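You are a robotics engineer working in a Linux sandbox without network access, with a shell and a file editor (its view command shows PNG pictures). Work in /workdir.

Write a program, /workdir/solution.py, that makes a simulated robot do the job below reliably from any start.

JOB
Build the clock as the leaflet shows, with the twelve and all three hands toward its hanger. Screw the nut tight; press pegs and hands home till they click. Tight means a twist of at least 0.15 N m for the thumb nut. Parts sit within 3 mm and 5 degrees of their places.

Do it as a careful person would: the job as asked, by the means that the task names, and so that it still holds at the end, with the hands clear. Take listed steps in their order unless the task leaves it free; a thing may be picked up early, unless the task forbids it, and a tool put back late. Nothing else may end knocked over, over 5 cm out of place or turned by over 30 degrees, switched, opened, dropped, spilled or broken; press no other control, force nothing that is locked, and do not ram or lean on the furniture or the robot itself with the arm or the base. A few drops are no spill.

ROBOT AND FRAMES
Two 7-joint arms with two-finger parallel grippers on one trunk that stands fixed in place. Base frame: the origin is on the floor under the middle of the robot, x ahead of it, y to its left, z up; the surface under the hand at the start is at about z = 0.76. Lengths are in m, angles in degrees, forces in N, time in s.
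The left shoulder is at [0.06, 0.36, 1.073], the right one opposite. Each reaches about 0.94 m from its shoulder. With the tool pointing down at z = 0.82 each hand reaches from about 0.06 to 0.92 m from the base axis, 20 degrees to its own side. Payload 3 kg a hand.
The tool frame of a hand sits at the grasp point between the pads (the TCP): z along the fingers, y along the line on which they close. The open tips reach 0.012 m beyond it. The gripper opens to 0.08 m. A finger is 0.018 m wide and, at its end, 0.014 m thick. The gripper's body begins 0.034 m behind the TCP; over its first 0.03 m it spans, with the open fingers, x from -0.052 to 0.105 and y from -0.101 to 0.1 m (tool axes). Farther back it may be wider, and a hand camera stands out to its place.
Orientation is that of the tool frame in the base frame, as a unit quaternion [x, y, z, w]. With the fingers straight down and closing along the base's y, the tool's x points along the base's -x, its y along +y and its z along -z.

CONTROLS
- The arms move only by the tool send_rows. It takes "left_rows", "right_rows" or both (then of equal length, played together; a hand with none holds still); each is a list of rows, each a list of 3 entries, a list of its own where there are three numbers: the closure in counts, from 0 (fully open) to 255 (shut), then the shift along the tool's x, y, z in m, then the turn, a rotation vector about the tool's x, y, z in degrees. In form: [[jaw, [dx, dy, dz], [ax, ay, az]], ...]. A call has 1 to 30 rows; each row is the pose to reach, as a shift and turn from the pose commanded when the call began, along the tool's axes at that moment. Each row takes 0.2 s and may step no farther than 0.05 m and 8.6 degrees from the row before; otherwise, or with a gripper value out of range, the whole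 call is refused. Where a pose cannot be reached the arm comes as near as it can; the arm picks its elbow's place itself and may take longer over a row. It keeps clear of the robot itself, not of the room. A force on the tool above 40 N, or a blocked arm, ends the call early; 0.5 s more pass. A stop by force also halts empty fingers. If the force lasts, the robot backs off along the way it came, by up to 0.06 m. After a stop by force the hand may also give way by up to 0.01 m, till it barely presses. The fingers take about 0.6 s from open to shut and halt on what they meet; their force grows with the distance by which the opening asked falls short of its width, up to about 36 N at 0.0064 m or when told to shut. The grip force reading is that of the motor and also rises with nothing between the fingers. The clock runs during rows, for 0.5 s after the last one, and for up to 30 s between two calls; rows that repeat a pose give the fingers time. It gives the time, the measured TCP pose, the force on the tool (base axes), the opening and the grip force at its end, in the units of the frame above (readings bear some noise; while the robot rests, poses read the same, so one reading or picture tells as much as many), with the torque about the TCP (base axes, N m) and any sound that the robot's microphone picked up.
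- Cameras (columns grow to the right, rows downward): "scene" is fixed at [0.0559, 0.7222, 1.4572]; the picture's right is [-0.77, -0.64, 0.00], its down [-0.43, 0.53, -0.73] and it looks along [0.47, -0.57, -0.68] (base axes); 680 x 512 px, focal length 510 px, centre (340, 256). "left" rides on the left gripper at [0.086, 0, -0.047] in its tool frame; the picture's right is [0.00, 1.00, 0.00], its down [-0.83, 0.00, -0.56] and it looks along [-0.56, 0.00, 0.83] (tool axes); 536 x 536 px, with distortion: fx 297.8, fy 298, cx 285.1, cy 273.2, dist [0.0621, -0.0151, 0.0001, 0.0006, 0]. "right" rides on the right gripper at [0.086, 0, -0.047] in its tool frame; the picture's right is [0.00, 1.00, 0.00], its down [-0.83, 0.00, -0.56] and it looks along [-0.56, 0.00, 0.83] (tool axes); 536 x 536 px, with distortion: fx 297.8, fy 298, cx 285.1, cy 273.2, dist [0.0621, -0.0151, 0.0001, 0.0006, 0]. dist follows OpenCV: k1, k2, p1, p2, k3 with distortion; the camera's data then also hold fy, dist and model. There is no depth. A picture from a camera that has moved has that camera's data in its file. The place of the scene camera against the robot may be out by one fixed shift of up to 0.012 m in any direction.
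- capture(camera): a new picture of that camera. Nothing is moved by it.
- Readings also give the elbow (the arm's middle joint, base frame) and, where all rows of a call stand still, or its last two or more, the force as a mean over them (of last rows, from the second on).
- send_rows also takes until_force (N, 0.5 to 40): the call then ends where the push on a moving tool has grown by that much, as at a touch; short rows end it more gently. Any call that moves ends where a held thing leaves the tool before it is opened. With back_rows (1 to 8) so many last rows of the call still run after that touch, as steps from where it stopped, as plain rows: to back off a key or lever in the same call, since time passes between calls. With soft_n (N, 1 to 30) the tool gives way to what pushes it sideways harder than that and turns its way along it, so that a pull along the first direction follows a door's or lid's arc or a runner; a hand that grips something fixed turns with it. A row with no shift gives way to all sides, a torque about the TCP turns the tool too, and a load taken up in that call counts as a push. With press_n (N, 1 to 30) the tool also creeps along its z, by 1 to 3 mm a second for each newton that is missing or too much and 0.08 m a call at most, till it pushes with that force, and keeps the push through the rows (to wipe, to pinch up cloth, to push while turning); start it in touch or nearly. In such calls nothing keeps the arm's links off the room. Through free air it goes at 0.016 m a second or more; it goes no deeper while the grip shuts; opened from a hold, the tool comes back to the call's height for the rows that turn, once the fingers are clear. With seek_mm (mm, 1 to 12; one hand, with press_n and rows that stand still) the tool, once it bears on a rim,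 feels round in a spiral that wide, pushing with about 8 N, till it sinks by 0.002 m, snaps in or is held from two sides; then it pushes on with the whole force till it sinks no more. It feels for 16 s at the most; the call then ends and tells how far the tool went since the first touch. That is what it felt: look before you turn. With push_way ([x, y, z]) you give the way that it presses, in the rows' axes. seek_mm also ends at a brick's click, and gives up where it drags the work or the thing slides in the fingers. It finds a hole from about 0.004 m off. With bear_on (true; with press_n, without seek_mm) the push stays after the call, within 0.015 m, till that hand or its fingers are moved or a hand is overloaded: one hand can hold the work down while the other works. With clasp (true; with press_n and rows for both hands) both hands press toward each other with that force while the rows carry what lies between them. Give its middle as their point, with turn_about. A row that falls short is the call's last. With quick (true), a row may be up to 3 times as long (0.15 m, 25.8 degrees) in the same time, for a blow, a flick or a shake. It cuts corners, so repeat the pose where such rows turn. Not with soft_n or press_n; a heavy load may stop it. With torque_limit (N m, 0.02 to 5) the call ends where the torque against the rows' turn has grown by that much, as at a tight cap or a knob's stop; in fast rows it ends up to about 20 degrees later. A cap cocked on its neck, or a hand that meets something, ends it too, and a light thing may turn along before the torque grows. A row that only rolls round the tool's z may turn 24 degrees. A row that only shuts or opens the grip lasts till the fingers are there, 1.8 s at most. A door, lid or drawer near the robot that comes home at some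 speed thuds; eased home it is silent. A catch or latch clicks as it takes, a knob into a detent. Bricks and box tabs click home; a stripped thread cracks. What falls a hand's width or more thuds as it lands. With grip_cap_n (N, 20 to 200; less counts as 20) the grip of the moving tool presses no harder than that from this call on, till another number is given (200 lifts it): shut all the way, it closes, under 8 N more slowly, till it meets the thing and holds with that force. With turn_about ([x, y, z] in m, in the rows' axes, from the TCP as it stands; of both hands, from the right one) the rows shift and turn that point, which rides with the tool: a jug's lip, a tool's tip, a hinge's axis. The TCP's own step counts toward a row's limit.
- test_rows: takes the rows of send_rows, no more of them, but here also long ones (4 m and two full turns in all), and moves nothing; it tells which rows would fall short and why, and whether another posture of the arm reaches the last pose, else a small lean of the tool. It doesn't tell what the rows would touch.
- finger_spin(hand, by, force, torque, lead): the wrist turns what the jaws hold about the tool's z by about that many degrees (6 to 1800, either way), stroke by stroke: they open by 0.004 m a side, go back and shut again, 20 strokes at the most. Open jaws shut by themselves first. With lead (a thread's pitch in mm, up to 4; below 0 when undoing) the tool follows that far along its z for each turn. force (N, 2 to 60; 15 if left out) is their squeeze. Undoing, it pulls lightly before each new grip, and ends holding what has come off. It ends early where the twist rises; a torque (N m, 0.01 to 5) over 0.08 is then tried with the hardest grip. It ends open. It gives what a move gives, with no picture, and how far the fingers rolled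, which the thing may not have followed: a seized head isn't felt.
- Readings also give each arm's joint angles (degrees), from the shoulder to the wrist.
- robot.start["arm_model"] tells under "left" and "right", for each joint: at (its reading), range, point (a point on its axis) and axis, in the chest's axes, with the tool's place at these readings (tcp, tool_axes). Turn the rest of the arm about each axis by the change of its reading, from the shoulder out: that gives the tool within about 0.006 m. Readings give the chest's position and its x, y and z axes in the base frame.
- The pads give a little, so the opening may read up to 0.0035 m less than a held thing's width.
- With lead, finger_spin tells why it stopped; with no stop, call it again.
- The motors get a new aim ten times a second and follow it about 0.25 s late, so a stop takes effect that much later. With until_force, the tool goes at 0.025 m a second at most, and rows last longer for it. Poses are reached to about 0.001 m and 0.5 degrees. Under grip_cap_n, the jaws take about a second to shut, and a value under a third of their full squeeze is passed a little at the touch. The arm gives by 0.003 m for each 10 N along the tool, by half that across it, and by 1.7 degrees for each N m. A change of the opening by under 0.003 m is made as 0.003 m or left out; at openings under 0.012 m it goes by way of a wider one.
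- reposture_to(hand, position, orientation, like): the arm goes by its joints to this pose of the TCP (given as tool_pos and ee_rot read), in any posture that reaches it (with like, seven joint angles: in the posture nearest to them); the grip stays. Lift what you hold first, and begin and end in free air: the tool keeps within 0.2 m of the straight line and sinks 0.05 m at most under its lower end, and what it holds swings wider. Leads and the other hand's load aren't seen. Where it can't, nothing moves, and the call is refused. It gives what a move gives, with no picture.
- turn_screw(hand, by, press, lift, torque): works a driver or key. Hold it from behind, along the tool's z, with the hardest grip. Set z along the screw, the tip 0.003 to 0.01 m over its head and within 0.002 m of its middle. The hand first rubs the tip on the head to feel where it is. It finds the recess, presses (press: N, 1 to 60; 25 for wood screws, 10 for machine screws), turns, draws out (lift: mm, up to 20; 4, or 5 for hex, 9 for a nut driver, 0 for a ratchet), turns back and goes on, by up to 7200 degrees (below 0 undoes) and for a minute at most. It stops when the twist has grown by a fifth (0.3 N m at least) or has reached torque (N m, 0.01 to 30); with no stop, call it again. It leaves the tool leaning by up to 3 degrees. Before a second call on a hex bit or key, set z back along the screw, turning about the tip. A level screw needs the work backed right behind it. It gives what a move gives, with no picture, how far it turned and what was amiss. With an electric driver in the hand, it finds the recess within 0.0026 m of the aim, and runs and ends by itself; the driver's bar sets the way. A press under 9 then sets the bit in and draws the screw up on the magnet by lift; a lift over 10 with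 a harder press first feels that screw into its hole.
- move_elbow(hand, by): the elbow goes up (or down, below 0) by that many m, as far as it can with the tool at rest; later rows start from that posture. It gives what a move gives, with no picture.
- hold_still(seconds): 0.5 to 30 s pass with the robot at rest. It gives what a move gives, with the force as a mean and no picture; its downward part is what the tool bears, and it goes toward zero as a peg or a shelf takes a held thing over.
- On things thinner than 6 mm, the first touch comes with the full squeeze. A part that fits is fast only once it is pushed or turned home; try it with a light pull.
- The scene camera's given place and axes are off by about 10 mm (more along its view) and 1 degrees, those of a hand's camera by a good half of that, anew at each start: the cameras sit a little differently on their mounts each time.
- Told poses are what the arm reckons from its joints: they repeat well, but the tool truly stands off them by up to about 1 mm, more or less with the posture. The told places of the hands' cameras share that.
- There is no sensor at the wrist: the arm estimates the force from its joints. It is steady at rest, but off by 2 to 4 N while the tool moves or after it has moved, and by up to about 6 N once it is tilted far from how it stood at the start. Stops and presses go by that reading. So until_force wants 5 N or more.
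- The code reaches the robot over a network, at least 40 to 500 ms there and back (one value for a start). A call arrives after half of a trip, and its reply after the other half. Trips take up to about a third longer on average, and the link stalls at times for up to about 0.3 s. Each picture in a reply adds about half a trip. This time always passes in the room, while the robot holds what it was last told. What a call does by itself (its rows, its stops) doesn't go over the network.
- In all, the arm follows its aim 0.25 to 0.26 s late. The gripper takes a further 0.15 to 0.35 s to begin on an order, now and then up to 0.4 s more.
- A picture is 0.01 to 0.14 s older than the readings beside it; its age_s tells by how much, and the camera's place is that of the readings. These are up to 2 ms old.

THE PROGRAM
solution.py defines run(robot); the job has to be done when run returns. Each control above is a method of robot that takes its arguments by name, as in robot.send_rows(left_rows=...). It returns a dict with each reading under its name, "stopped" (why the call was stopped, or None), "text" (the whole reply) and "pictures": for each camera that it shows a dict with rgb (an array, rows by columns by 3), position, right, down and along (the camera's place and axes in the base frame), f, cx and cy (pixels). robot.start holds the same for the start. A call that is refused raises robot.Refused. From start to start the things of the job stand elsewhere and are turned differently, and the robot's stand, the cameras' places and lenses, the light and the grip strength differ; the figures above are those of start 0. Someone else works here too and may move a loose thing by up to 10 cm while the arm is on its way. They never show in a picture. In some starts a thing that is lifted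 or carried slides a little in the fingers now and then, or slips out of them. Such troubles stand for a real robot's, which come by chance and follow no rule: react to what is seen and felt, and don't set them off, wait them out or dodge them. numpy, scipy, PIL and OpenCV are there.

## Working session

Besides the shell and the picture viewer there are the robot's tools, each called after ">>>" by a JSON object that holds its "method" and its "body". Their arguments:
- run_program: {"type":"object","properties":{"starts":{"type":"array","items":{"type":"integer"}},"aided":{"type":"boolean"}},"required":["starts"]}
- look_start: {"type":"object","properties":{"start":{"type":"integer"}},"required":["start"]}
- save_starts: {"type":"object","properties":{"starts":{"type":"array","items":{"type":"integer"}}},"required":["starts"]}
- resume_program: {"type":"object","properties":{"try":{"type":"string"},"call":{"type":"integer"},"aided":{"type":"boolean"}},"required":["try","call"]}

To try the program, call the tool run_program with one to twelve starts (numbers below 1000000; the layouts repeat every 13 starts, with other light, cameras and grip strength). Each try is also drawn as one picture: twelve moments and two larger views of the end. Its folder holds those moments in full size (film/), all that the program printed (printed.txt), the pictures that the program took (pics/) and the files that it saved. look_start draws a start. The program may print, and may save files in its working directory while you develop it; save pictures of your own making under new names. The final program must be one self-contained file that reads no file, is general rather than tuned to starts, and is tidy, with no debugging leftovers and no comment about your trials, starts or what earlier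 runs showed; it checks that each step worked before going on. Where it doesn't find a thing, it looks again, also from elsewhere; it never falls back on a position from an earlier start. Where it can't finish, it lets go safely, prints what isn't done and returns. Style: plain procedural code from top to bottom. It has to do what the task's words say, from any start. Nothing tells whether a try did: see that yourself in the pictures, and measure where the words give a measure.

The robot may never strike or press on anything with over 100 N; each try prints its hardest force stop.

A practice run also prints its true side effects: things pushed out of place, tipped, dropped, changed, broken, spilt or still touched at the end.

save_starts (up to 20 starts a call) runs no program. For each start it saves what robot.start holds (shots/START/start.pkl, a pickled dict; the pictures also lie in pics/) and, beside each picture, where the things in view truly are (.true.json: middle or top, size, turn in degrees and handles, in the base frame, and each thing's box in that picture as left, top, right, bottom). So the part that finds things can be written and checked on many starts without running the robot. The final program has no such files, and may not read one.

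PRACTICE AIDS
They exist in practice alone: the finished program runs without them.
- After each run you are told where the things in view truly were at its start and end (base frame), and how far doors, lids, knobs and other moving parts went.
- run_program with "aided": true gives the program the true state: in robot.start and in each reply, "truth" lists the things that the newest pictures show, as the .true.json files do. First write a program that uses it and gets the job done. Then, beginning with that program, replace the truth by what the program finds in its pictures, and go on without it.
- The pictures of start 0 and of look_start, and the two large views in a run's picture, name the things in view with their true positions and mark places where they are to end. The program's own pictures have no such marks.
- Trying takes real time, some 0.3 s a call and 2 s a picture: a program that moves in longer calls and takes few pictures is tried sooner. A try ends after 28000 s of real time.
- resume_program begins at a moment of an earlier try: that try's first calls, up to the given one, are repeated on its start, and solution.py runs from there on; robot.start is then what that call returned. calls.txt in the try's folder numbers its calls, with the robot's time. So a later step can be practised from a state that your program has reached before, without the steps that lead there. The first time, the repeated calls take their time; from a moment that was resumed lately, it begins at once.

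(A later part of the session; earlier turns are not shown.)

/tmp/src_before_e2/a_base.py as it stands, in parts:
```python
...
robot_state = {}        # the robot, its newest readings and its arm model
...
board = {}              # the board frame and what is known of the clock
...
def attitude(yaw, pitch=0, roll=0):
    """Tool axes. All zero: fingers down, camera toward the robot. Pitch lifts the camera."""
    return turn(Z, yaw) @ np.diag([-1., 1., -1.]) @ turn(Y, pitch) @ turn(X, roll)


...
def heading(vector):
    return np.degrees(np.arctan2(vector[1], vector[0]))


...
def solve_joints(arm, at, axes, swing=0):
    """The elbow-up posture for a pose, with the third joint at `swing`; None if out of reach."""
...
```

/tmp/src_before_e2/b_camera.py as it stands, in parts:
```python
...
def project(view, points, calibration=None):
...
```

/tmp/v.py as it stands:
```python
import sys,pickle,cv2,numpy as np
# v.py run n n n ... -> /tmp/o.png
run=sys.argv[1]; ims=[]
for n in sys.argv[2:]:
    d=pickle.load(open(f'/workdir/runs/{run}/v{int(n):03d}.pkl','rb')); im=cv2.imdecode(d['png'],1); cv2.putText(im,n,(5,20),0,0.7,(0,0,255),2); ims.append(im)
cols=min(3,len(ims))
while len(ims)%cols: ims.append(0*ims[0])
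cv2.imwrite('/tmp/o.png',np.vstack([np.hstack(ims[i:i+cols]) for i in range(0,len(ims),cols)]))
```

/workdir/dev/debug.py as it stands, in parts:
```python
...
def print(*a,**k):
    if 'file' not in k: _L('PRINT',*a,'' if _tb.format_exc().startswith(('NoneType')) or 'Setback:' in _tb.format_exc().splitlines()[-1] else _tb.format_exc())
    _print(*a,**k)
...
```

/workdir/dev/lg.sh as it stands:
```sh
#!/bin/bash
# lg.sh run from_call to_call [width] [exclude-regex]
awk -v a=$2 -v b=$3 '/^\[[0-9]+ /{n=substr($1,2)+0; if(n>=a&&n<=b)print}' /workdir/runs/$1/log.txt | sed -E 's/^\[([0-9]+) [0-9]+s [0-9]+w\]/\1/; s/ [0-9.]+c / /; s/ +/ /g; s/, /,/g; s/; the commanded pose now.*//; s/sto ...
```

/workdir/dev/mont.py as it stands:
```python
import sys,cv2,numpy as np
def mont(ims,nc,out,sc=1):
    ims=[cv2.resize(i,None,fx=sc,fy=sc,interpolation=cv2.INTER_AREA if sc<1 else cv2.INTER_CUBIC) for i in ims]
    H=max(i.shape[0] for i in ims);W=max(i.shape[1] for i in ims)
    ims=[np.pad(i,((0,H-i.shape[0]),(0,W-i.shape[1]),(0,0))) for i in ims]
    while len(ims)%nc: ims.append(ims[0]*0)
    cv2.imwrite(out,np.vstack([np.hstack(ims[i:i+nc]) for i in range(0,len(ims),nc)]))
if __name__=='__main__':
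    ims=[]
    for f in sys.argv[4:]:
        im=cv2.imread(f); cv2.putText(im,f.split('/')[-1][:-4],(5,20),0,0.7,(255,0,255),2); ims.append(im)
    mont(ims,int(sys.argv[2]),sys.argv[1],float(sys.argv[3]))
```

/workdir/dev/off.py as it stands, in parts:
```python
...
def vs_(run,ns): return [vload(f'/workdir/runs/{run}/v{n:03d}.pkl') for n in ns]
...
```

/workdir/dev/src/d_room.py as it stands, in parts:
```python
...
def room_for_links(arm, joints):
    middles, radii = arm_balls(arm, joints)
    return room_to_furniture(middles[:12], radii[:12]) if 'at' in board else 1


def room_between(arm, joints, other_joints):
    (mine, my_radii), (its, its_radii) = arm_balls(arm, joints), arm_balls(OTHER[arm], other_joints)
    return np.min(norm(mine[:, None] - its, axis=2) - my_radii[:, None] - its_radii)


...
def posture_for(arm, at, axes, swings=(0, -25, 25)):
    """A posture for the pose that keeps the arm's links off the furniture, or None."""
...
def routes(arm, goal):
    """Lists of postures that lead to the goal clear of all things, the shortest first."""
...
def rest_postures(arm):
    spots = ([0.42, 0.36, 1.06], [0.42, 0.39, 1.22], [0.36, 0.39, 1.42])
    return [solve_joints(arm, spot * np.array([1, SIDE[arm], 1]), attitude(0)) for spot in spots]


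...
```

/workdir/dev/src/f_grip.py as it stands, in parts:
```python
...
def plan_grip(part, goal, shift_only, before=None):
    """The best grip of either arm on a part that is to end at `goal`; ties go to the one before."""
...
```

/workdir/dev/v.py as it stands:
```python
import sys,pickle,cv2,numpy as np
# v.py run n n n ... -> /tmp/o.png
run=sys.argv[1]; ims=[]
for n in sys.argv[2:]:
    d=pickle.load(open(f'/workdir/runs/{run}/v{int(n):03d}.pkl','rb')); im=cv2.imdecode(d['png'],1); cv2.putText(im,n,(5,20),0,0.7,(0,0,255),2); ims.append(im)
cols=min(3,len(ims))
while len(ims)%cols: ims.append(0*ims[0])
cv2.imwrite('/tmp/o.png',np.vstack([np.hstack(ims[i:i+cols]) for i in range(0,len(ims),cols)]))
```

View /tmp/o.png

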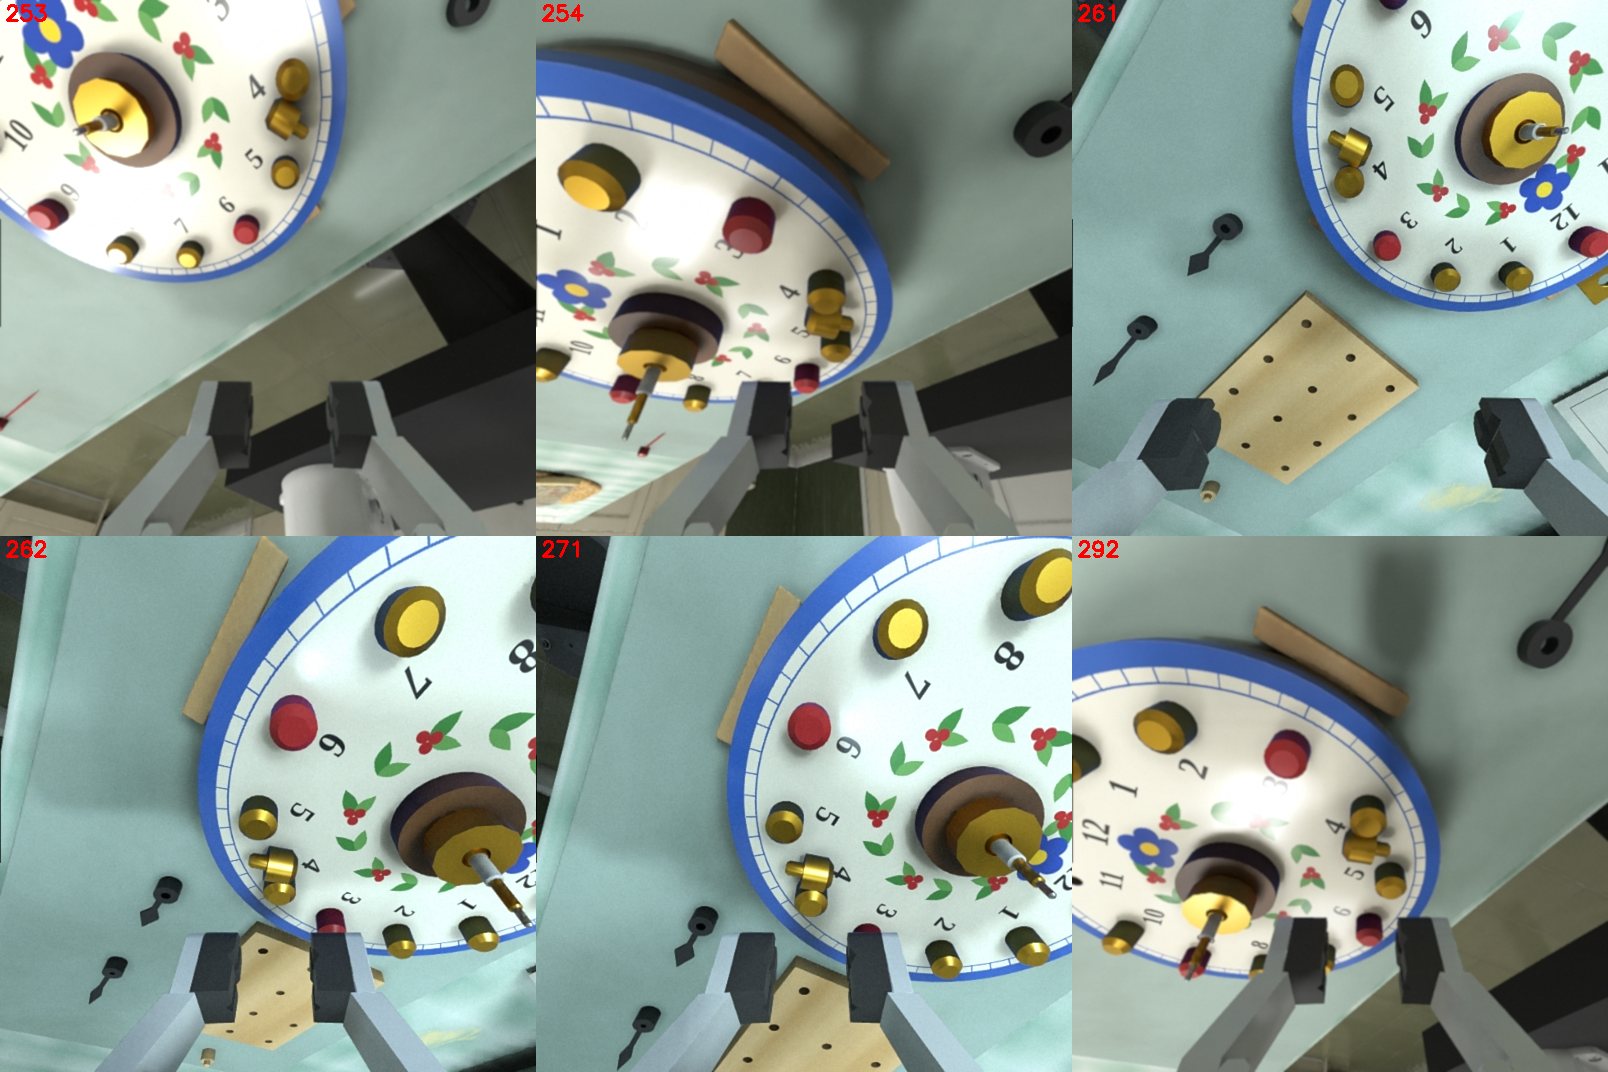

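```bash
cd /workdir; for s in 121 124 119; do dev/lg.sh 032_start$s 0 5000 190 'prior|step_aside' | grep -B5 -A2 "passed its limit" | sed "s/^/$s /"; done; dev/lg.sh 032_start121 0 5000 160 'prior' | grep -B4 "no free way" | uniq;  dev/lg.sh 032_start124 60 200 170 'prior|step_aside|survey' | grep -i "dial\|PRINT"; grep "   dial b" runs/032_start124/log.txt
```

```text
121 846 see_load v152 right hold[0.1,-0.2,7.5] ax[ 0. 0. -1.] hour hand b[-58.6,223.9,109.5] up1.00 hd0.8
121 848 locate_shaft v153 True [0.42 0.0005 0.7695]
121 850 see_load v154 right hold[0.5,-0.3,6.9] ax[ 0. 0. -1.] hour hand b[-60.3,225.3,107.2] up1.00 hd-0.2
121 852 right {uf6} [0.4203,0.0006,0.8504] F [0.5,0.8,1.6] gap 0.0134 ["TOUCH r8
121 853 right {'press_n': 9,'seek_mm': 2} [0.4202,-0.0004,0.8421] F [-0.1,1.5,3.5] gap 0.0134 ['the right tool went since the first touch: [0.0001,-0.0011,-0.0083]','stopped in row 3 (right hand
121 855 right {'press_n': 22} [0.4203,-0.0003,0.8402] F [-0.8,0.5,3.8] gap 0.0134 ['stopped in row 3 (right hand): the force on the tool passed its limit at 40 N (the readings are from after the
121 861 locate_shaft v156 True [0.4186 0.0002 0.7694]
121 861 seen_on_shaft v156 hour hand b[-61.1,225.3,64.8] up1.00 hd0.2
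124 799 plan_grip v162 left shift c14.2 [-87,0,0] b[-223.4,453.2,12.0] w0.01 o0.018
124 801 look_again v163 second hand b[-222.6,453.1,2.0] up0.10 hd93.2 q0.83 n1
124 801 plan_grip v163 left shift c9.7 [-87,0,0] b[-222.6,453.1,16.5] w0.01 o0.018
124 804 look_again v164 second hand b[-222.5,453.0,-0.1] up0.21 hd93.0 q0.83 n2
124 804 plan_grip v164 left shift c10.7 [-86,0,0] b[-222.3,449.5,14.4] w0.01 o0.018
124 807 left {} [0.4076,0.3239,0.7854] F [1.4,0.6,0.5] gap 0.0 ['stopped in row 1 (left hand): the force on the tool passed its limit at 40 N (the readings are from after the stop); the commande
124 808 PRINT Setback: the fingers did not close on the second hand. 
124 823 survey v169 
119 141 look_again v44 brass washer b[-45.1,-145.3,10.0] up1.00 hd-114.9 err[-0.1,-0.3,-0.0] true yaw0 tilt0 q0.97 n2
119 141 plan_grip v44 right fit c0.0 [60,0,0] b[-45.1,-145.3,19.0] w0.024 o0.032
119 145 pick_up v44 right fit gap 0.0219
119 148 see_load v45 right hold[-0.3,0.1,7.9] ax[-0.02 0. -1. ] brass washer b[-61.1,225.9,109.8] up1.00 hd-57.2 err[0.5,-0.1,0.7] true yaw60 tilt1
119 150 locate_shaft v46 True [0.5702 0.0496 0.769 ]
119 154 right {} [0.5706,0.0497,0.8283] F [1.8,-0.6,0.5] gap 0.0272 ['stopped in row 1 (right hand): the force on the tool passed its limit at 40 N (the readings are from after the stop); the co
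119 159 seen_on_shaft v48 brass washer b[-59.8,224.1,49.6] up1.00 hd100.8 err[0.8,-0.9,1.6] true yaw54 tilt0
119 159 attempt v48 ==== fit_washer brass washer True
112 right {uf6} [0.4201,-0.0004,0.8291] F [1.6,0.6,1.1] gap 0.023 ["TOUCH r12
118 seen_on_shaft v37 brass washer b[-60.1,224.3,49.5] up1.00 hd23.0 err[-0.1,0.3,1.6] true yaw59 tilt0
118 attempt v37 ==== fit_washer brass washer True
118 plan_grip v37 left fit c1.4 [-150,0,0] b[-175.8,-79.2,13.5] w0.027 o0.035
118 PRINT Setback: there is no free way for the left arm. 
76 PRINT Setback: the dial is not where it was. 
94 PRINT Setback: the dial is not where it was. 
111 PRINT Setback: the dial is not where it was. 
128 PRINT Setback: the dial is not where it was. 
145 look_again_at_dial v59 dial b[-39.5,566.3,14.2] up1.00 hd82.9 err[-0.8,0.2,1.2] true yaw83 tilt0
148 look_again_at_dial v60 dial b[-39.3,566.1,13.9] up1.00 hd82.8 err[-0.6,0.0,0.9] true yaw83 tilt0
156 see_held_dial v61 left hold[-0.4,-0.2,11.0] ax[-0. -0. -1.] dial b[-60.7,223.9,108.0] up1.00 hd-0.2 err[-0.8,-0.1,0.9] true yaw0 tilt0
165 seen_on_shaft v63 dial b[-59.7,225.4,43.1] up1.00 hd-0.3 err[-0.8,0.3,1.0] true yaw0 tilt0
165 attempt v63 ==== fit_dial dial True
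      dial b[-38.0, 566.0, 13.0] up1.00 hd0.0 err[0.8, -0.0, -0.0] true yaw83 tilt0 q0.00
      dial b[-40.0, 566.0, 13.0] up1.00 hd0.0 err[-1.2, -0.0, -0.0] true yaw83 tilt0 q0.00
      dial b[-38.0, 566.0, 13.0] up1.00 hd0.0 err[0.8, -0.0, -0.0] true yaw83 tilt0 q0.00
      dial b[-40.0, 566.0, 13.0] up1.00 hd0.0 err[-1.2, -0.0, -0.0] true yaw83 tilt0 q0.00
      dial b[-39.0, 565.8, 14.2] up1.00 hd82.8 err[-0.2, -0.2, 1.2] true yaw83 tilt0 q0.00
```

```bash
cd /workdir; dev/lg.sh 032_start124 60 150 170 'prior' | grep -v "survey"| tail -32; dev/lg.sh 032_start121 853 929 230 'prior|plan_grip|look_again|step_as'; cd dev; python v.py 032_start124 27 28 29 33 34 35
```

```text
60 see_load v23 right hold[-0.6,-0.0,5.1] ax[-0.03 -0. -1. ] rubber washer b[-59.6,225.0,111.4] up1.00 hd-119.5 err[-0.8,-0.0,1.4] true yaw36 tilt8
62 locate_shaft v24 True [0.5701 0.1003 0.769 ]
65 right {uf6} [0.5701,0.1004,0.8356] F [0.0,0.3,1.2] gap 0.0229 ["TOUCH r12
74 locate_shaft v26 True [0.5703 0.1004 0.7691]
74 seen_on_shaft v26 rubber washer b[-59.6,225.4,27.6] up1.00 hd-180.0 err[0.3,0.4,0.6] true yaw36 tilt0
74 attempt v26 ==== fit_washer rubber washer True
74 plan_grip v26 left fit c0.5 [-60,0,0] b[-38.0,566.0,24.0] w0.042 o0.050
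76 PRINT Setback: the dial is not where it was. 
84 step_aside v30 right True
92 locate_shaft v34 True [0.5699 0.1 0.769 ]
92 seen_on_shaft v34 None
92 plan_grip v34 left fit c0.5 [-60,0,0] b[-40.0,566.0,24.0] w0.042 o0.050
94 PRINT Setback: the dial is not where it was. 
101 step_aside v38 right True
109 locate_shaft v42 True [0.57 0.0998 0.7692]
109 seen_on_shaft v42 None
109 plan_grip v42 left fit c0.5 [-60,0,0] b[-38.0,566.0,24.0] w0.042 o0.050
111 PRINT Setback: the dial is not where it was. 
118 step_aside v46 right True
126 locate_shaft v50 True [0.5697 0.0999 0.7692]
126 seen_on_shaft v50 None
126 plan_grip v50 left fit c0.5 [-60,0,0] b[-40.0,566.0,24.0] w0.042 o0.050
128 PRINT Setback: the dial is not where it was. 
135 step_aside v54 right True
143 locate_shaft v58 True [0.5701 0.1 0.769 ]
143 seen_on_shaft v58 None
143 plan_grip v58 left fit c0.5 [-60,0,0] b[-39.0,565.8,25.2] w0.042 o0.050
145 look_again_at_dial v59 dial b[-39.5,566.3,14.2] up1.00 hd82.9 err[-0.8,0.2,1.2] true yaw83 tilt0
145 plan_grip v59 left fit c0.2 [-60,0,0] b[-39.5,566.3,25.2] w0.042 o0.050
148 look_again_at_dial v60 dial b[-39.3,566.1,13.9] up1.00 hd82.8 err[-0.6,0.0,0.9] true yaw83 tilt0
148 plan_grip v60 left fit c0.0 [-60,0,0] b[-39.3,566.1,24.9] w0.042 o0.050
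853 right {'press_n': 9,'seek_mm': 2} [0.4202,-0.0004,0.8421] F [-0.1,1.5,3.5] gap 0.0134 ['the right tool went since the first touch: [0.0001,-0.0011,-0.0083]','stopped in row 3 (right hand): it sank and bears again,or is held fr
855 right {'press_n': 22} [0.4203,-0.0003,0.8402] F [-0.8,0.5,3.8] gap 0.0134 ['stopped in row 3 (right hand): the force on the tool passed its limit at 40 N (the readings are from after the stop); the commanded pose is now the me
861 locate_shaft v156 True [0.4186 0.0002 0.7694]
861 seen_on_shaft v156 hour hand b[-61.1,225.3,64.8] up1.00 hd0.2
866 right {uf7} [0.4187,0.0012,0.8513] F [-0.9,0.5,0.8] gap 0.007 ["TOUCH r9
867 right {'press_n': 28} [0.4186,0.0012,0.85] F [-8.9,-4.6,26.7] gap 0.0071 ['heard: snap']
868 press_from_above v157 right True
872 locate_shaft v159 True [0.4189 0.0003 0.7693]
872 seen_on_shaft v159 hour hand b[-60.7,225.5,63.0] up1.00 hd-0.3
872 attempt v159 ==== press_hand hour hand True
882 pick_up v161 left fit gap 0.0134
885 see_load v162 left hold[-0.3,0.2,7.7] ax[-0. 0. -1.] minute hand b[-59.5,225.6,109.6] up1.00 hd1.6
887 locate_shaft v163 True [ 0.4211 -0.0007 0.7693]
889 see_load v164 left hold[-0.7,0.3,8.2] ax[-0. 0. -1.] minute hand b[-58.4,224.6,107.9] up1.00 hd-0.2
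891 left {uf6} [0.4185,-0.0009,0.8651] F [-0.5,1.1,0.2] gap 0.0134 ["TOUCH r3
892 left {'press_n': 9,'seek_mm': 2} [0.4193,0.0012,0.8521] F [0.5,0.7,2.9] gap 0.0134 ['the left tool went since the first touch: [0.0006,0.0019,-0.0087]','stopped in row 3 (left hand): it sank and bears again,or is held from two
894 left {'press_n': 22} [0.4201,0.0003,0.8486] F [-3.1,4.1,19.4] gap 0.0134 ['heard: snap']
900 locate_shaft v166 True [0.421 0.0002 0.7693]
900 seen_on_shaft v166 minute hand b[-59.0,225.2,73.2] up1.00 hd0.6
900 attempt v166 ==== press_hand minute hand True
909 pick_up v168 left fit gap 0.0119
912 see_load v169 left hold[0.2,0.0,8.1] ax[-0. 0. -1.] second hand b[-57.3,225.8,109.2] up1.00 hd0.4
914 locate_shaft v170 True [0.4203 0.0005 0.7695]
916 see_load v171 left hold[0.4,-0.0,7.9] ax[-0. 0. -1.] second hand b[-59.5,226.2,108.1] up1.00 hd0.4
918 left {uf6} [0.4193,0.0,0.8654] F [-0.1,1.2,0.6] gap 0.0119 ["TOUCH r3
919 left {'press_n': 9,'seek_mm': 2} [0.4214,0.0008,0.8615] F [2.2,-0.5,1.0] gap 0.0119 ['the left tool went since the first touch: [0.0021,0.001,-0.0004]','stopped in row 3 (left hand): it sank and bears again,or is held from two
921 left {'press_n': 22} [0.4217,0.0005,0.8583] F [-4.5,3.7,21.7] gap 0.0117 ['heard: snap']
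927 locate_shaft v173 True [0.4224 0.0007 0.7695]
927 seen_on_shaft v173 second hand b[-57.7,225.7,84.4] up1.00 hd-0.3
927 attempt v173 ==== press_hand second hand True
929 attempt v173 ==== draw_back None True
929 PRINT The clock is built. 
```

View /tmp/o.png

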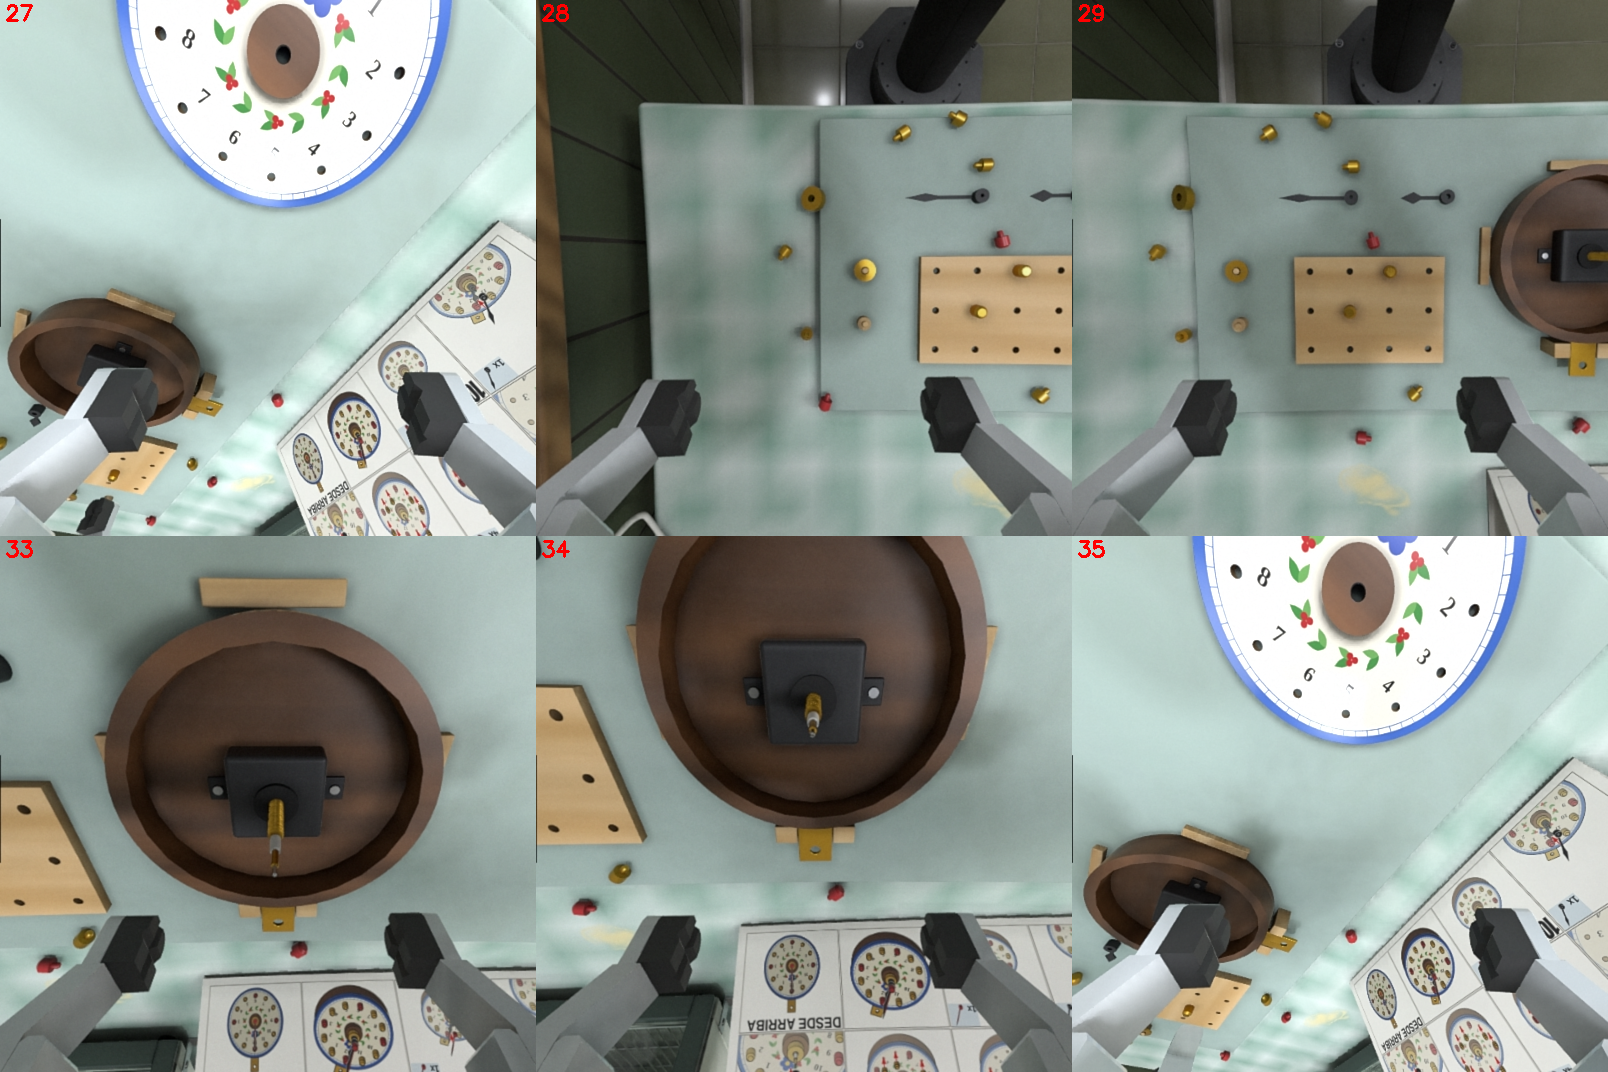

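```bash
cd /workdir/dev; cp -r src /tmp/src_after_032; cat > t15.py <<'E'
exec(open('off.py').read())
def ypr(R): y,p,r=Rotation.from_matrix(R@np.diag([-1.,1,-1])).as_euler('ZYX',degrees=True); return [round(y),round(p),round(-r)]
print(robot_state['model']['left']['range'])
v=vs_('032_start117',[182])[0]
p=[p for p in parts if p['kind']=='second hand'][0]; print(p['at'],heading(p['axes'][:,0]),p['axes'][2,2])
for pitch in (0,-15,20,35):
    print(pitch,[ (yaw,[sw for sw in (0,-25,25,-50,50) if solve_joints('left',p['at']+0.009*Z,attitude(yaw,pitch),sw) is not None]) for yaw in range(0,360,30)])
g=plan_grip(p,board['shaft'],False); j=posture_for('right',g['at']-0.09*g['axes'][:,2],g['axes']); print(j)
for r in rest_postures('left'): print(r, room_between('right',j,r))
for spot in ([0.3,0.62,1.15],[0.2,0.7,1.2],[0.1,0.75,1.2],[0.3,0.65,1.3],[0.4,0.6,1.3]):
    r=solve_joints('left',np.array(spot),attitude(45)); print(spot,r,r is not None and (room_between('right',j,r),room_for_links('left',r)))
E
python t15.py
```

```text
[[-164.0, 164.0], [-99.0, 99.0], [-164.0, 164.0], [6.0, 174.0], [-164.0, 164.0], [-33.0, 179.0], [-209.0, 119.0]]
[0.2796 0.4174 0.774 ] 72.93440485650139 1.0
0 [(0, []), (30, []), (60, []), (90, []), (120, []), (150, []), (180, []), (210, []), (240, []), (270, []), (300, []), (330, [])]
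-15 [(0, [-25, -50]), (30, [25, -50]), (60, [0, -25, 25]), (90, []), (120, []), (150, []), (180, []), (210, []), (240, []), (270, []), (300, []), (330, [0, -25, 25])]
20 [(0, []), (30, []), (60, []), (90, []), (120, []), (150, [25]), (180, [-25, -50]), (210, [25, 50]), (240, [-25]), (270, []), (300, []), (330, [])]
35 [(0, [0, -25, 25, -50, 50]), (30, [0, -25, 25, -50, 50]), (60, [0, -25, 25, -50, 50]), (90, [0, -25, 25, -50, 50]), (120, []), (150, []), (180, []), (210, []), (240, []), (270, []), (300, [0, -25, 25, -50, 50]), (330, [0, -25, 25, -50, 50])]
[73.8259 48.4392  0.     79.7777  2.8552 36.9205 -8.6702]
[ -0.0342 -33.1008   0.     152.4122  -0.001   60.6969  -0.0217] -0.013027374905334711
[ -4.8003 -35.5604   0.     130.5693  -0.0005  84.9991  -4.788 ] 0.05755438838388423
[ -5.7553 -31.831    0.      96.0196   0.0004 115.8147  -5.7423] 0.05755438838388423
[0.3, 0.62, 1.15] [-47.3287 -37.4519   0.     142.1051  -0.0007  75.355   -2.3165] (np.float64(0.05755438838388423), np.float64(0.3915346625266278))
[0.2, 0.7, 1.2] [-67.656  -34.715    0.     132.9022  -0.0005  81.8209 -22.6436] (np.float64(0.05755438838388423), np.float64(0.49161028678272084))
[0.1, 0.75, 1.2] [-84.1753 -30.2944   0.     129.6103  -0.0005  80.6925 -39.1627] (np.float64(0.05755438838388423), np.float64(0.5641587774743478))
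[0.3, 0.65, 1.3] [-50.4274 -29.9017   0.     114.4451  -0.0002  95.4641  -5.4147] (np.float64(0.05755438838388423), np.float64(0.39153571270767445))
[0.4, 0.6, 1.3] [-35.2528 -23.2056   0.     108.9486  -0.0002  94.2651   9.7603] (np.float64(0.05755438838388423), np.float64(0.3064383635033436))
```

View /workdir/runs/032_start117/film.png

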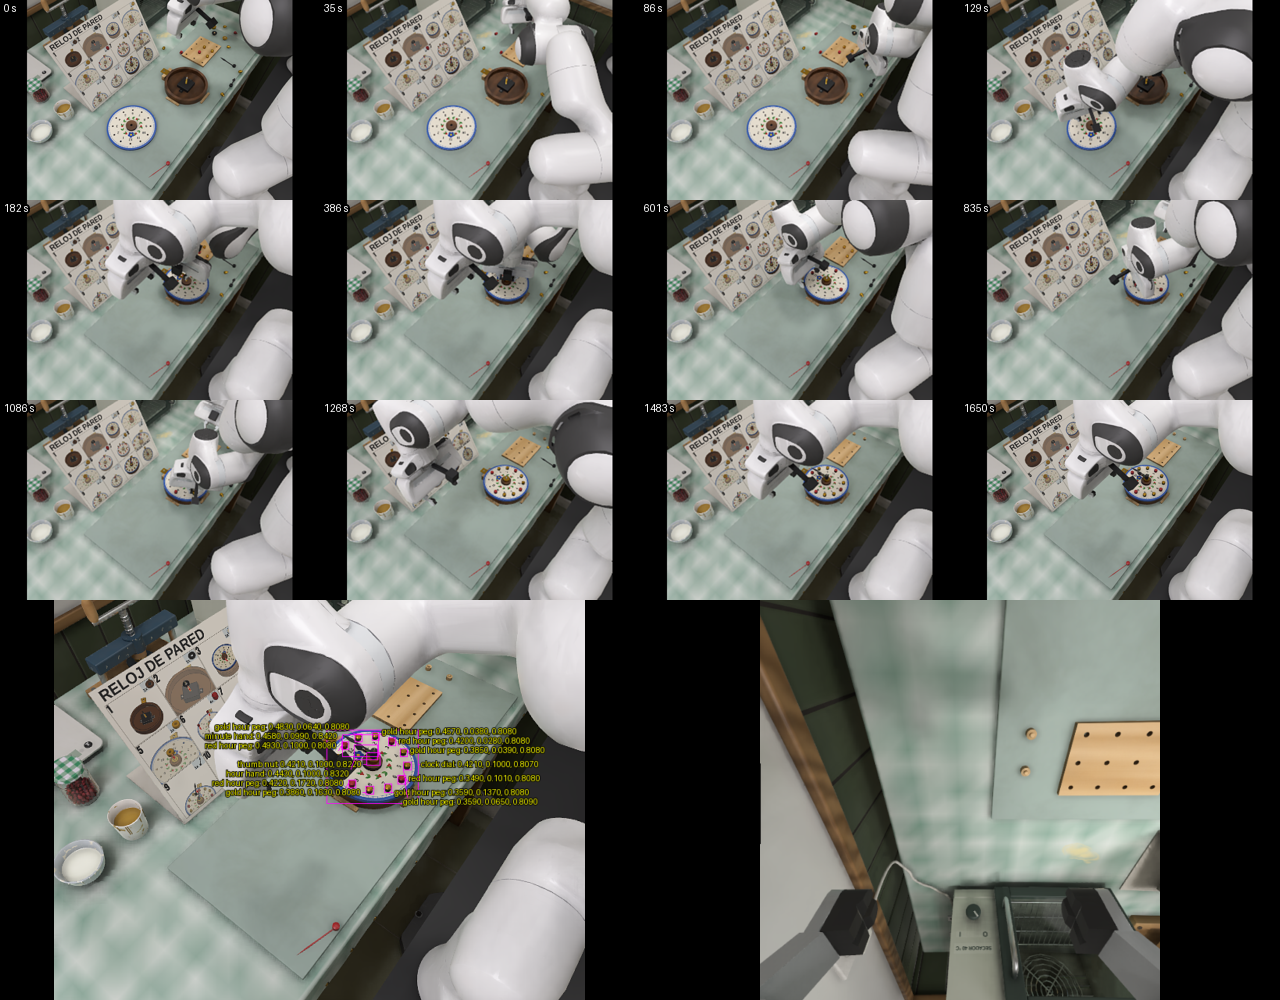

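```bash
cd /workdir/dev; cat > t15.py <<'E'
exec(open('off.py').read())
def ypr(R): y,p,r=Rotation.from_matrix(R@np.diag([-1.,1,-1])).as_euler('ZYX',degrees=True); return [round(y),round(p),round(-r)]
v=vs_('032_start117',[182])[0]
p=[p for p in parts if p['kind']=='second hand'][0]
wr=within_range; within_range=lambda a,j,s=4: j is not None
for pitch in (0,-15,20,35):
  for yaw in (0,50,95,230,275):
    print(pitch,yaw,[(lambda j: j if j is None else j.round().tolist())(solve_joints('left',p['at']+0.009*Z,attitude(yaw,pitch),sw)) for sw in (0,-25,25)])
within_range=wr
g=plan_grip(p,board['shaft'],False); j=posture_for('right',g['at']-g['axes']@[0.06,0,0.09],g['axes']); print(j)
for stops,path in routes('right',j):
    print(len(stops),[round(min(room_between('right',q,r) for q in path),3) for r in rest_postures('left')])
E
python t15.py
```

```text
0 0 [[-15.0, 5.0, 0.0, 183.0, 0.0, -8.0, -15.0], [5.0, 5.0, -25.0, 183.0, -17.0, -8.0, -3.0], [-34.0, 5.0, 25.0, 183.0, 17.0, -8.0, -26.0]]
0 50 [[-15.0, 5.0, 0.0, 183.0, 0.0, -8.0, 35.0], [5.0, 5.0, -25.0, 183.0, -17.0, -8.0, 47.0], [-34.0, 5.0, 25.0, 183.0, 17.0, -8.0, 24.0]]
0 95 [[-15.0, 5.0, 0.0, 183.0, 0.0, -8.0, 80.0], [5.0, 5.0, -25.0, 183.0, -17.0, -8.0, 92.0], [-34.0, 5.0, 25.0, 183.0, 17.0, -8.0, 69.0]]
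0 230 [[-15.0, 5.0, 0.0, 183.0, 0.0, -8.0, -145.0], [5.0, 5.0, -25.0, 183.0, -17.0, -8.0, -133.0], [-34.0, 5.0, 25.0, 183.0, 17.0, -8.0, -156.0]]
0 275 [[-15.0, 5.0, 0.0, 183.0, 0.0, -8.0, -100.0], [5.0, 5.0, -25.0, 183.0, -17.0, -8.0, -88.0], [-34.0, 5.0, 25.0, 183.0, 17.0, -8.0, -111.0]]
-15 0 [[-22.0, 20.0, 0.0, 186.0, -9.0, -40.0, -15.0], [20.0, 8.0, -25.0, 167.0, 153.0, 10.0, -157.0], [-45.0, 22.0, 25.0, 186.0, 5.0, -40.0, -27.0]]
-15 50 [[-23.0, 6.0, 0.0, 168.0, -138.0, 10.0, -196.0], None, [-51.0, 7.0, 25.0, 169.0, -134.0, 12.0, -202.0]]
-15 95 [[-23.0, 4.0, 0.0, 172.0, -94.0, 14.0, -195.0], [2.0, 4.0, -25.0, 172.0, -94.0, 12.0, -194.0], [-49.0, 4.0, 25.0, 172.0, -95.0, 16.0, -195.0]]
-15 230 [[-12.0, 3.0, 0.0, 175.0, 33.0, 17.0, -174.0], [15.0, 3.0, -25.0, 174.0, 37.0, 18.0, -177.0], [-38.0, 3.0, 25.0, 175.0, 29.0, 16.0, -172.0]]
-15 275 [[-7.0, 3.0, 0.0, 173.0, 76.0, 15.0, -168.0], [18.0, 4.0, -25.0, 173.0, 77.0, 17.0, -169.0], [-33.0, 4.0, 25.0, 174.0, 74.0, 14.0, -167.0]]
20 0 [[-14.0, 3.0, 0.0, 172.0, -12.0, 24.0, -3.0], [12.0, 4.0, -25.0, 172.0, -7.0, 24.0, -6.0], [-41.0, 4.0, 25.0, 172.0, -17.0, 25.0, 1.0]]
20 50 [[-15.0, 3.0, 0.0, 172.0, 29.0, 24.0, 6.0], [11.0, 4.0, -25.0, 172.0, 33.0, 25.0, 3.0], [-41.0, 3.0, 25.0, 173.0, 25.0, 23.0, 9.0]]
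20 95 [[-13.0, 3.0, 0.0, 173.0, 72.0, 21.0, 11.0], [13.0, 3.0, -25.0, 173.0, 73.0, 22.0, 10.0], [-38.0, 3.0, 25.0, 173.0, 70.0, 20.0, 12.0]]
20 230 [[-20.0, 5.0, 0.0, 170.0, -140.0, 15.0, -10.0], [8.0, 6.0, -25.0, 169.0, -142.0, 14.0, -5.0], [-46.0, 5.0, 25.0, 171.0, -137.0, 17.0, -15.0]]
20 275 [[-18.0, 3.0, 0.0, 173.0, -92.0, 19.0, -12.0], [7.0, 4.0, -25.0, 173.0, -91.0, 18.0, -12.0], [-44.0, 4.0, 25.0, 173.0, -92.0, 21.0, -12.0]]
35 0 [[-11.0, 10.0, 0.0, 162.0, -10.0, 43.0, -2.0], [16.0, 11.0, -25.0, 162.0, -2.0, 43.0, -8.0], [-39.0, 11.0, 25.0, 162.0, -17.0, 44.0, 3.0]]
35 50 [[-22.0, 9.0, 0.0, 164.0, 24.0, 42.0, 5.0], [5.0, 10.0, -25.0, 163.0, 30.0, 44.0, 1.0], [-50.0, 10.0, 25.0, 164.0, 17.0, 40.0, 10.0]]
35 95 [[-27.0, 6.0, 0.0, 169.0, 62.0, 37.0, 7.0], [-1.0, 7.0, -25.0, 169.0, 65.0, 40.0, 6.0], [-53.0, 7.0, 25.0, 170.0, 59.0, 35.0, 9.0]]
35 230 [[-7.0, 3.0, 0.0, 176.0, -136.0, 34.0, -2.0], [19.0, 3.0, -25.0, 176.0, -136.0, 33.0, -0.0], [-33.0, 3.0, 25.0, 176.0, -136.0, 35.0, -3.0]]
35 275 [[-3.0, 5.0, 0.0, 172.0, -83.0, 35.0, -6.0], [23.0, 5.0, -25.0, 172.0, -81.0, 33.0, -6.0], [-28.0, 5.0, 25.0, 172.0, -84.0, 38.0, -6.0]]
[74.205  62.0355  0.     52.5477  2.0943 50.5233 -7.3509]
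1 [np.float64(-0.079), np.float64(0.012), np.float64(0.046)]
2 [np.float64(-0.08), np.float64(-0.003), np.float64(0.046)]
2 [np.float64(-0.074), np.float64(0.004), np.float64(0.046)]
3 [np.float64(-0.083), np.float64(-0.013), np.float64(0.046)]
2 [np.float64(-0.072), np.float64(-0.018), np.float64(0.024)]
2 [np.float64(-0.076), np.float64(-0.009), np.float64(0.046)]
3 [np.float64(-0.078), np.float64(-0.029), np.float64(0.024)]
2 [np.float64(-0.111), np.float64(-0.025), np.float64(0.031)]
2 [np.float64(-0.085), np.float64(-0.03), np.float64(0.046)]
3 [np.float64(-0.111), np.float64(-0.025), np.float64(0.031)]
```

```bash
cd /workdir/dev; cat x3.py; cat > t16.py <<'E'
exec(open('off.py').read())
ims=[]
for run,n in (('032_start123',111),('032_start123',128),('032_start123',138),('032_start123',228),('032_start123',63),('032_start120',96),('032_start122',104),('032_start117',161),('032_start118',150),('032_start118',75)):
    v=vs_(run,[n])[0]; c=project(v,v['at']+v['axes']@[0,0,0.012]).astype(int)
    ims.append(cv2.resize(v['raw'][c[1]-55:c[1]+45,c[0]-50:c[0]+50,::-1],None,fx=3.2,fy=3.2,interpolation=cv2.INTER_CUBIC))
cv2.imwrite('/tmp/o.png',np.vstack([np.hstack(ims[:5]),np.hstack(ims[5:])]))
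E
python t16.py
```

```text
def restore(robot,run,n):
    start=robot.start
    d=_pk.load(open(f'/workdir/runs/{run}/v{n:03d}.pkl','rb'))
    st=_pk.load(open('/workdir/shots/0/start.pkl','rb'))
    robot_state.update(robot=robot, readings=dict(start), model=start.get('arm_model',st['arm_model']), clicks=0,
                       chest_at=np.array(start['chest position']), chest_axes=np.transpose(start['chest axes']))
    arms.update(d['arms']); board.clear(); board.update(d['board']); parts[:]=d['parts']
    for h in ARMS: adopt_pose(h); arms[h]['aim']=arms[h]['axes']
def tryto(arm,j,like=True,tag=''):
    at,axes,_,_=forward(arm,j)
    k={'like':j.tolist()} if like else {}
    try:
        r=call('reposture_to',hand=arm,position=at.tolist(),orientation=Rotation.from_matrix(axes).as_quat().tolist(),**k)
        adopt_pose(arm); _print(tag,'ok',at.round(3),reading(arm,'joint angles')); return True
    except robot_state['robot'].Refused as e:
        _print(tag,'REFUSED',at.round(3),j.round(0),str(e)[:150]); return False
def follow(arm,stops):
    for j in stops:
        s=reading(arm,'joint angles'); _print('from',s,reading(arm,'tool_pos'),'other',reading(OTHER[arm],'tool_pos'))
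        if tryto(arm,j,tag='goal'): continue
        for k in (.2,.4,.6,.8,.9,1):
            jj=s+(j-s)*k
            if not tryto(arm,jj,tag=f'{k} room {room_between(arm,jj,reading(OTHER[arm],"joint angles")):.3f}'):
                at,axes,_,_=forward(arm,jj); st=arms[arm]
                r=robot_state['robot'].test_rows(**{arm+'_rows':[[st['jaw'],(st['axes'].T@(at-st['at'])).tolist(),rotation_vector(st['axes'].T@axes).tolist()]]})
                _print('   test:',r['text'][:400])
        raise SystemError
```

View /tmp/o.png

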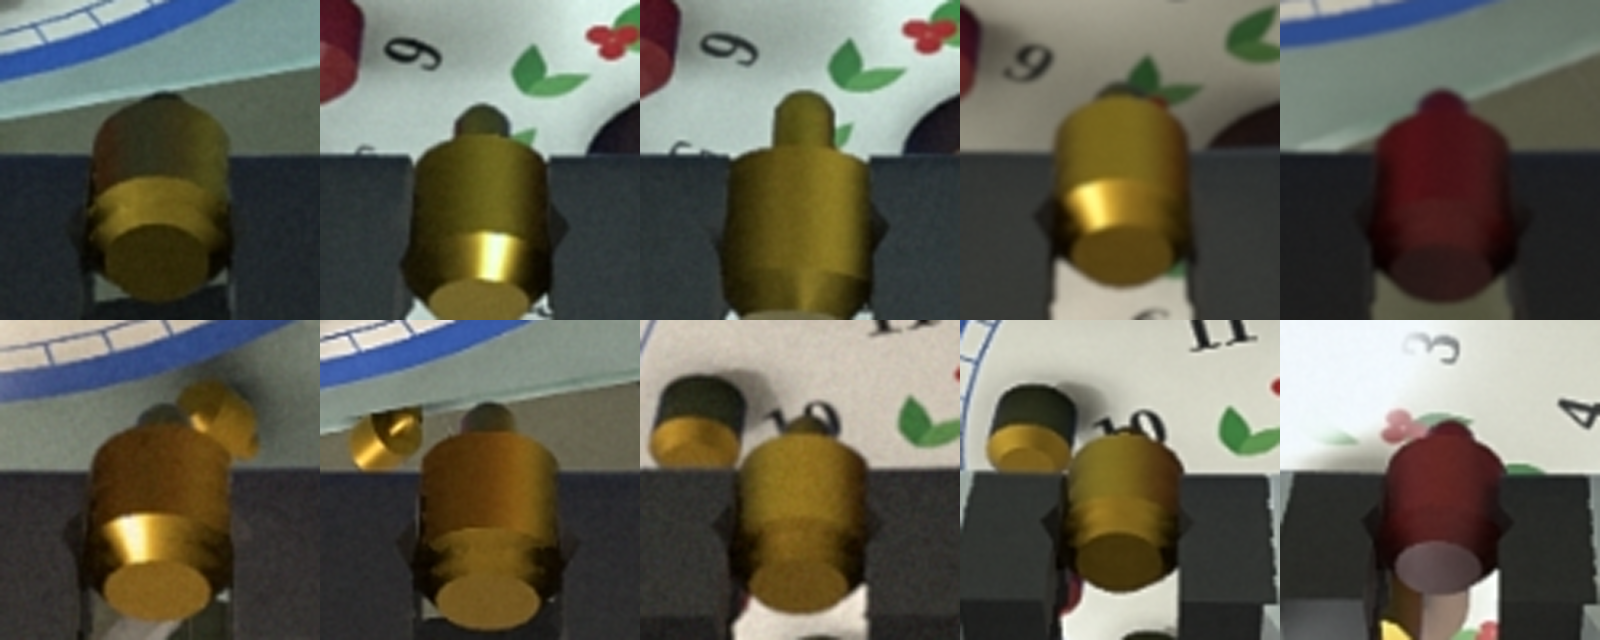

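```bash
cd /workdir/dev; python v.py 032_start124 31 32 55 56; cp /tmp/o.png /tmp/o1.png; python v.py 032_start117 94 95 97; python - <<'E'
import cv2,numpy as np
a=cv2.imread('/tmp/o1.png'); b=cv2.imread('/tmp/o.png')
cv2.imwrite('/tmp/o.png',np.vstack([np.hstack([a[:536,536:1608],a[536:,:536]]),b]))
E
```

```text
(no output)
```

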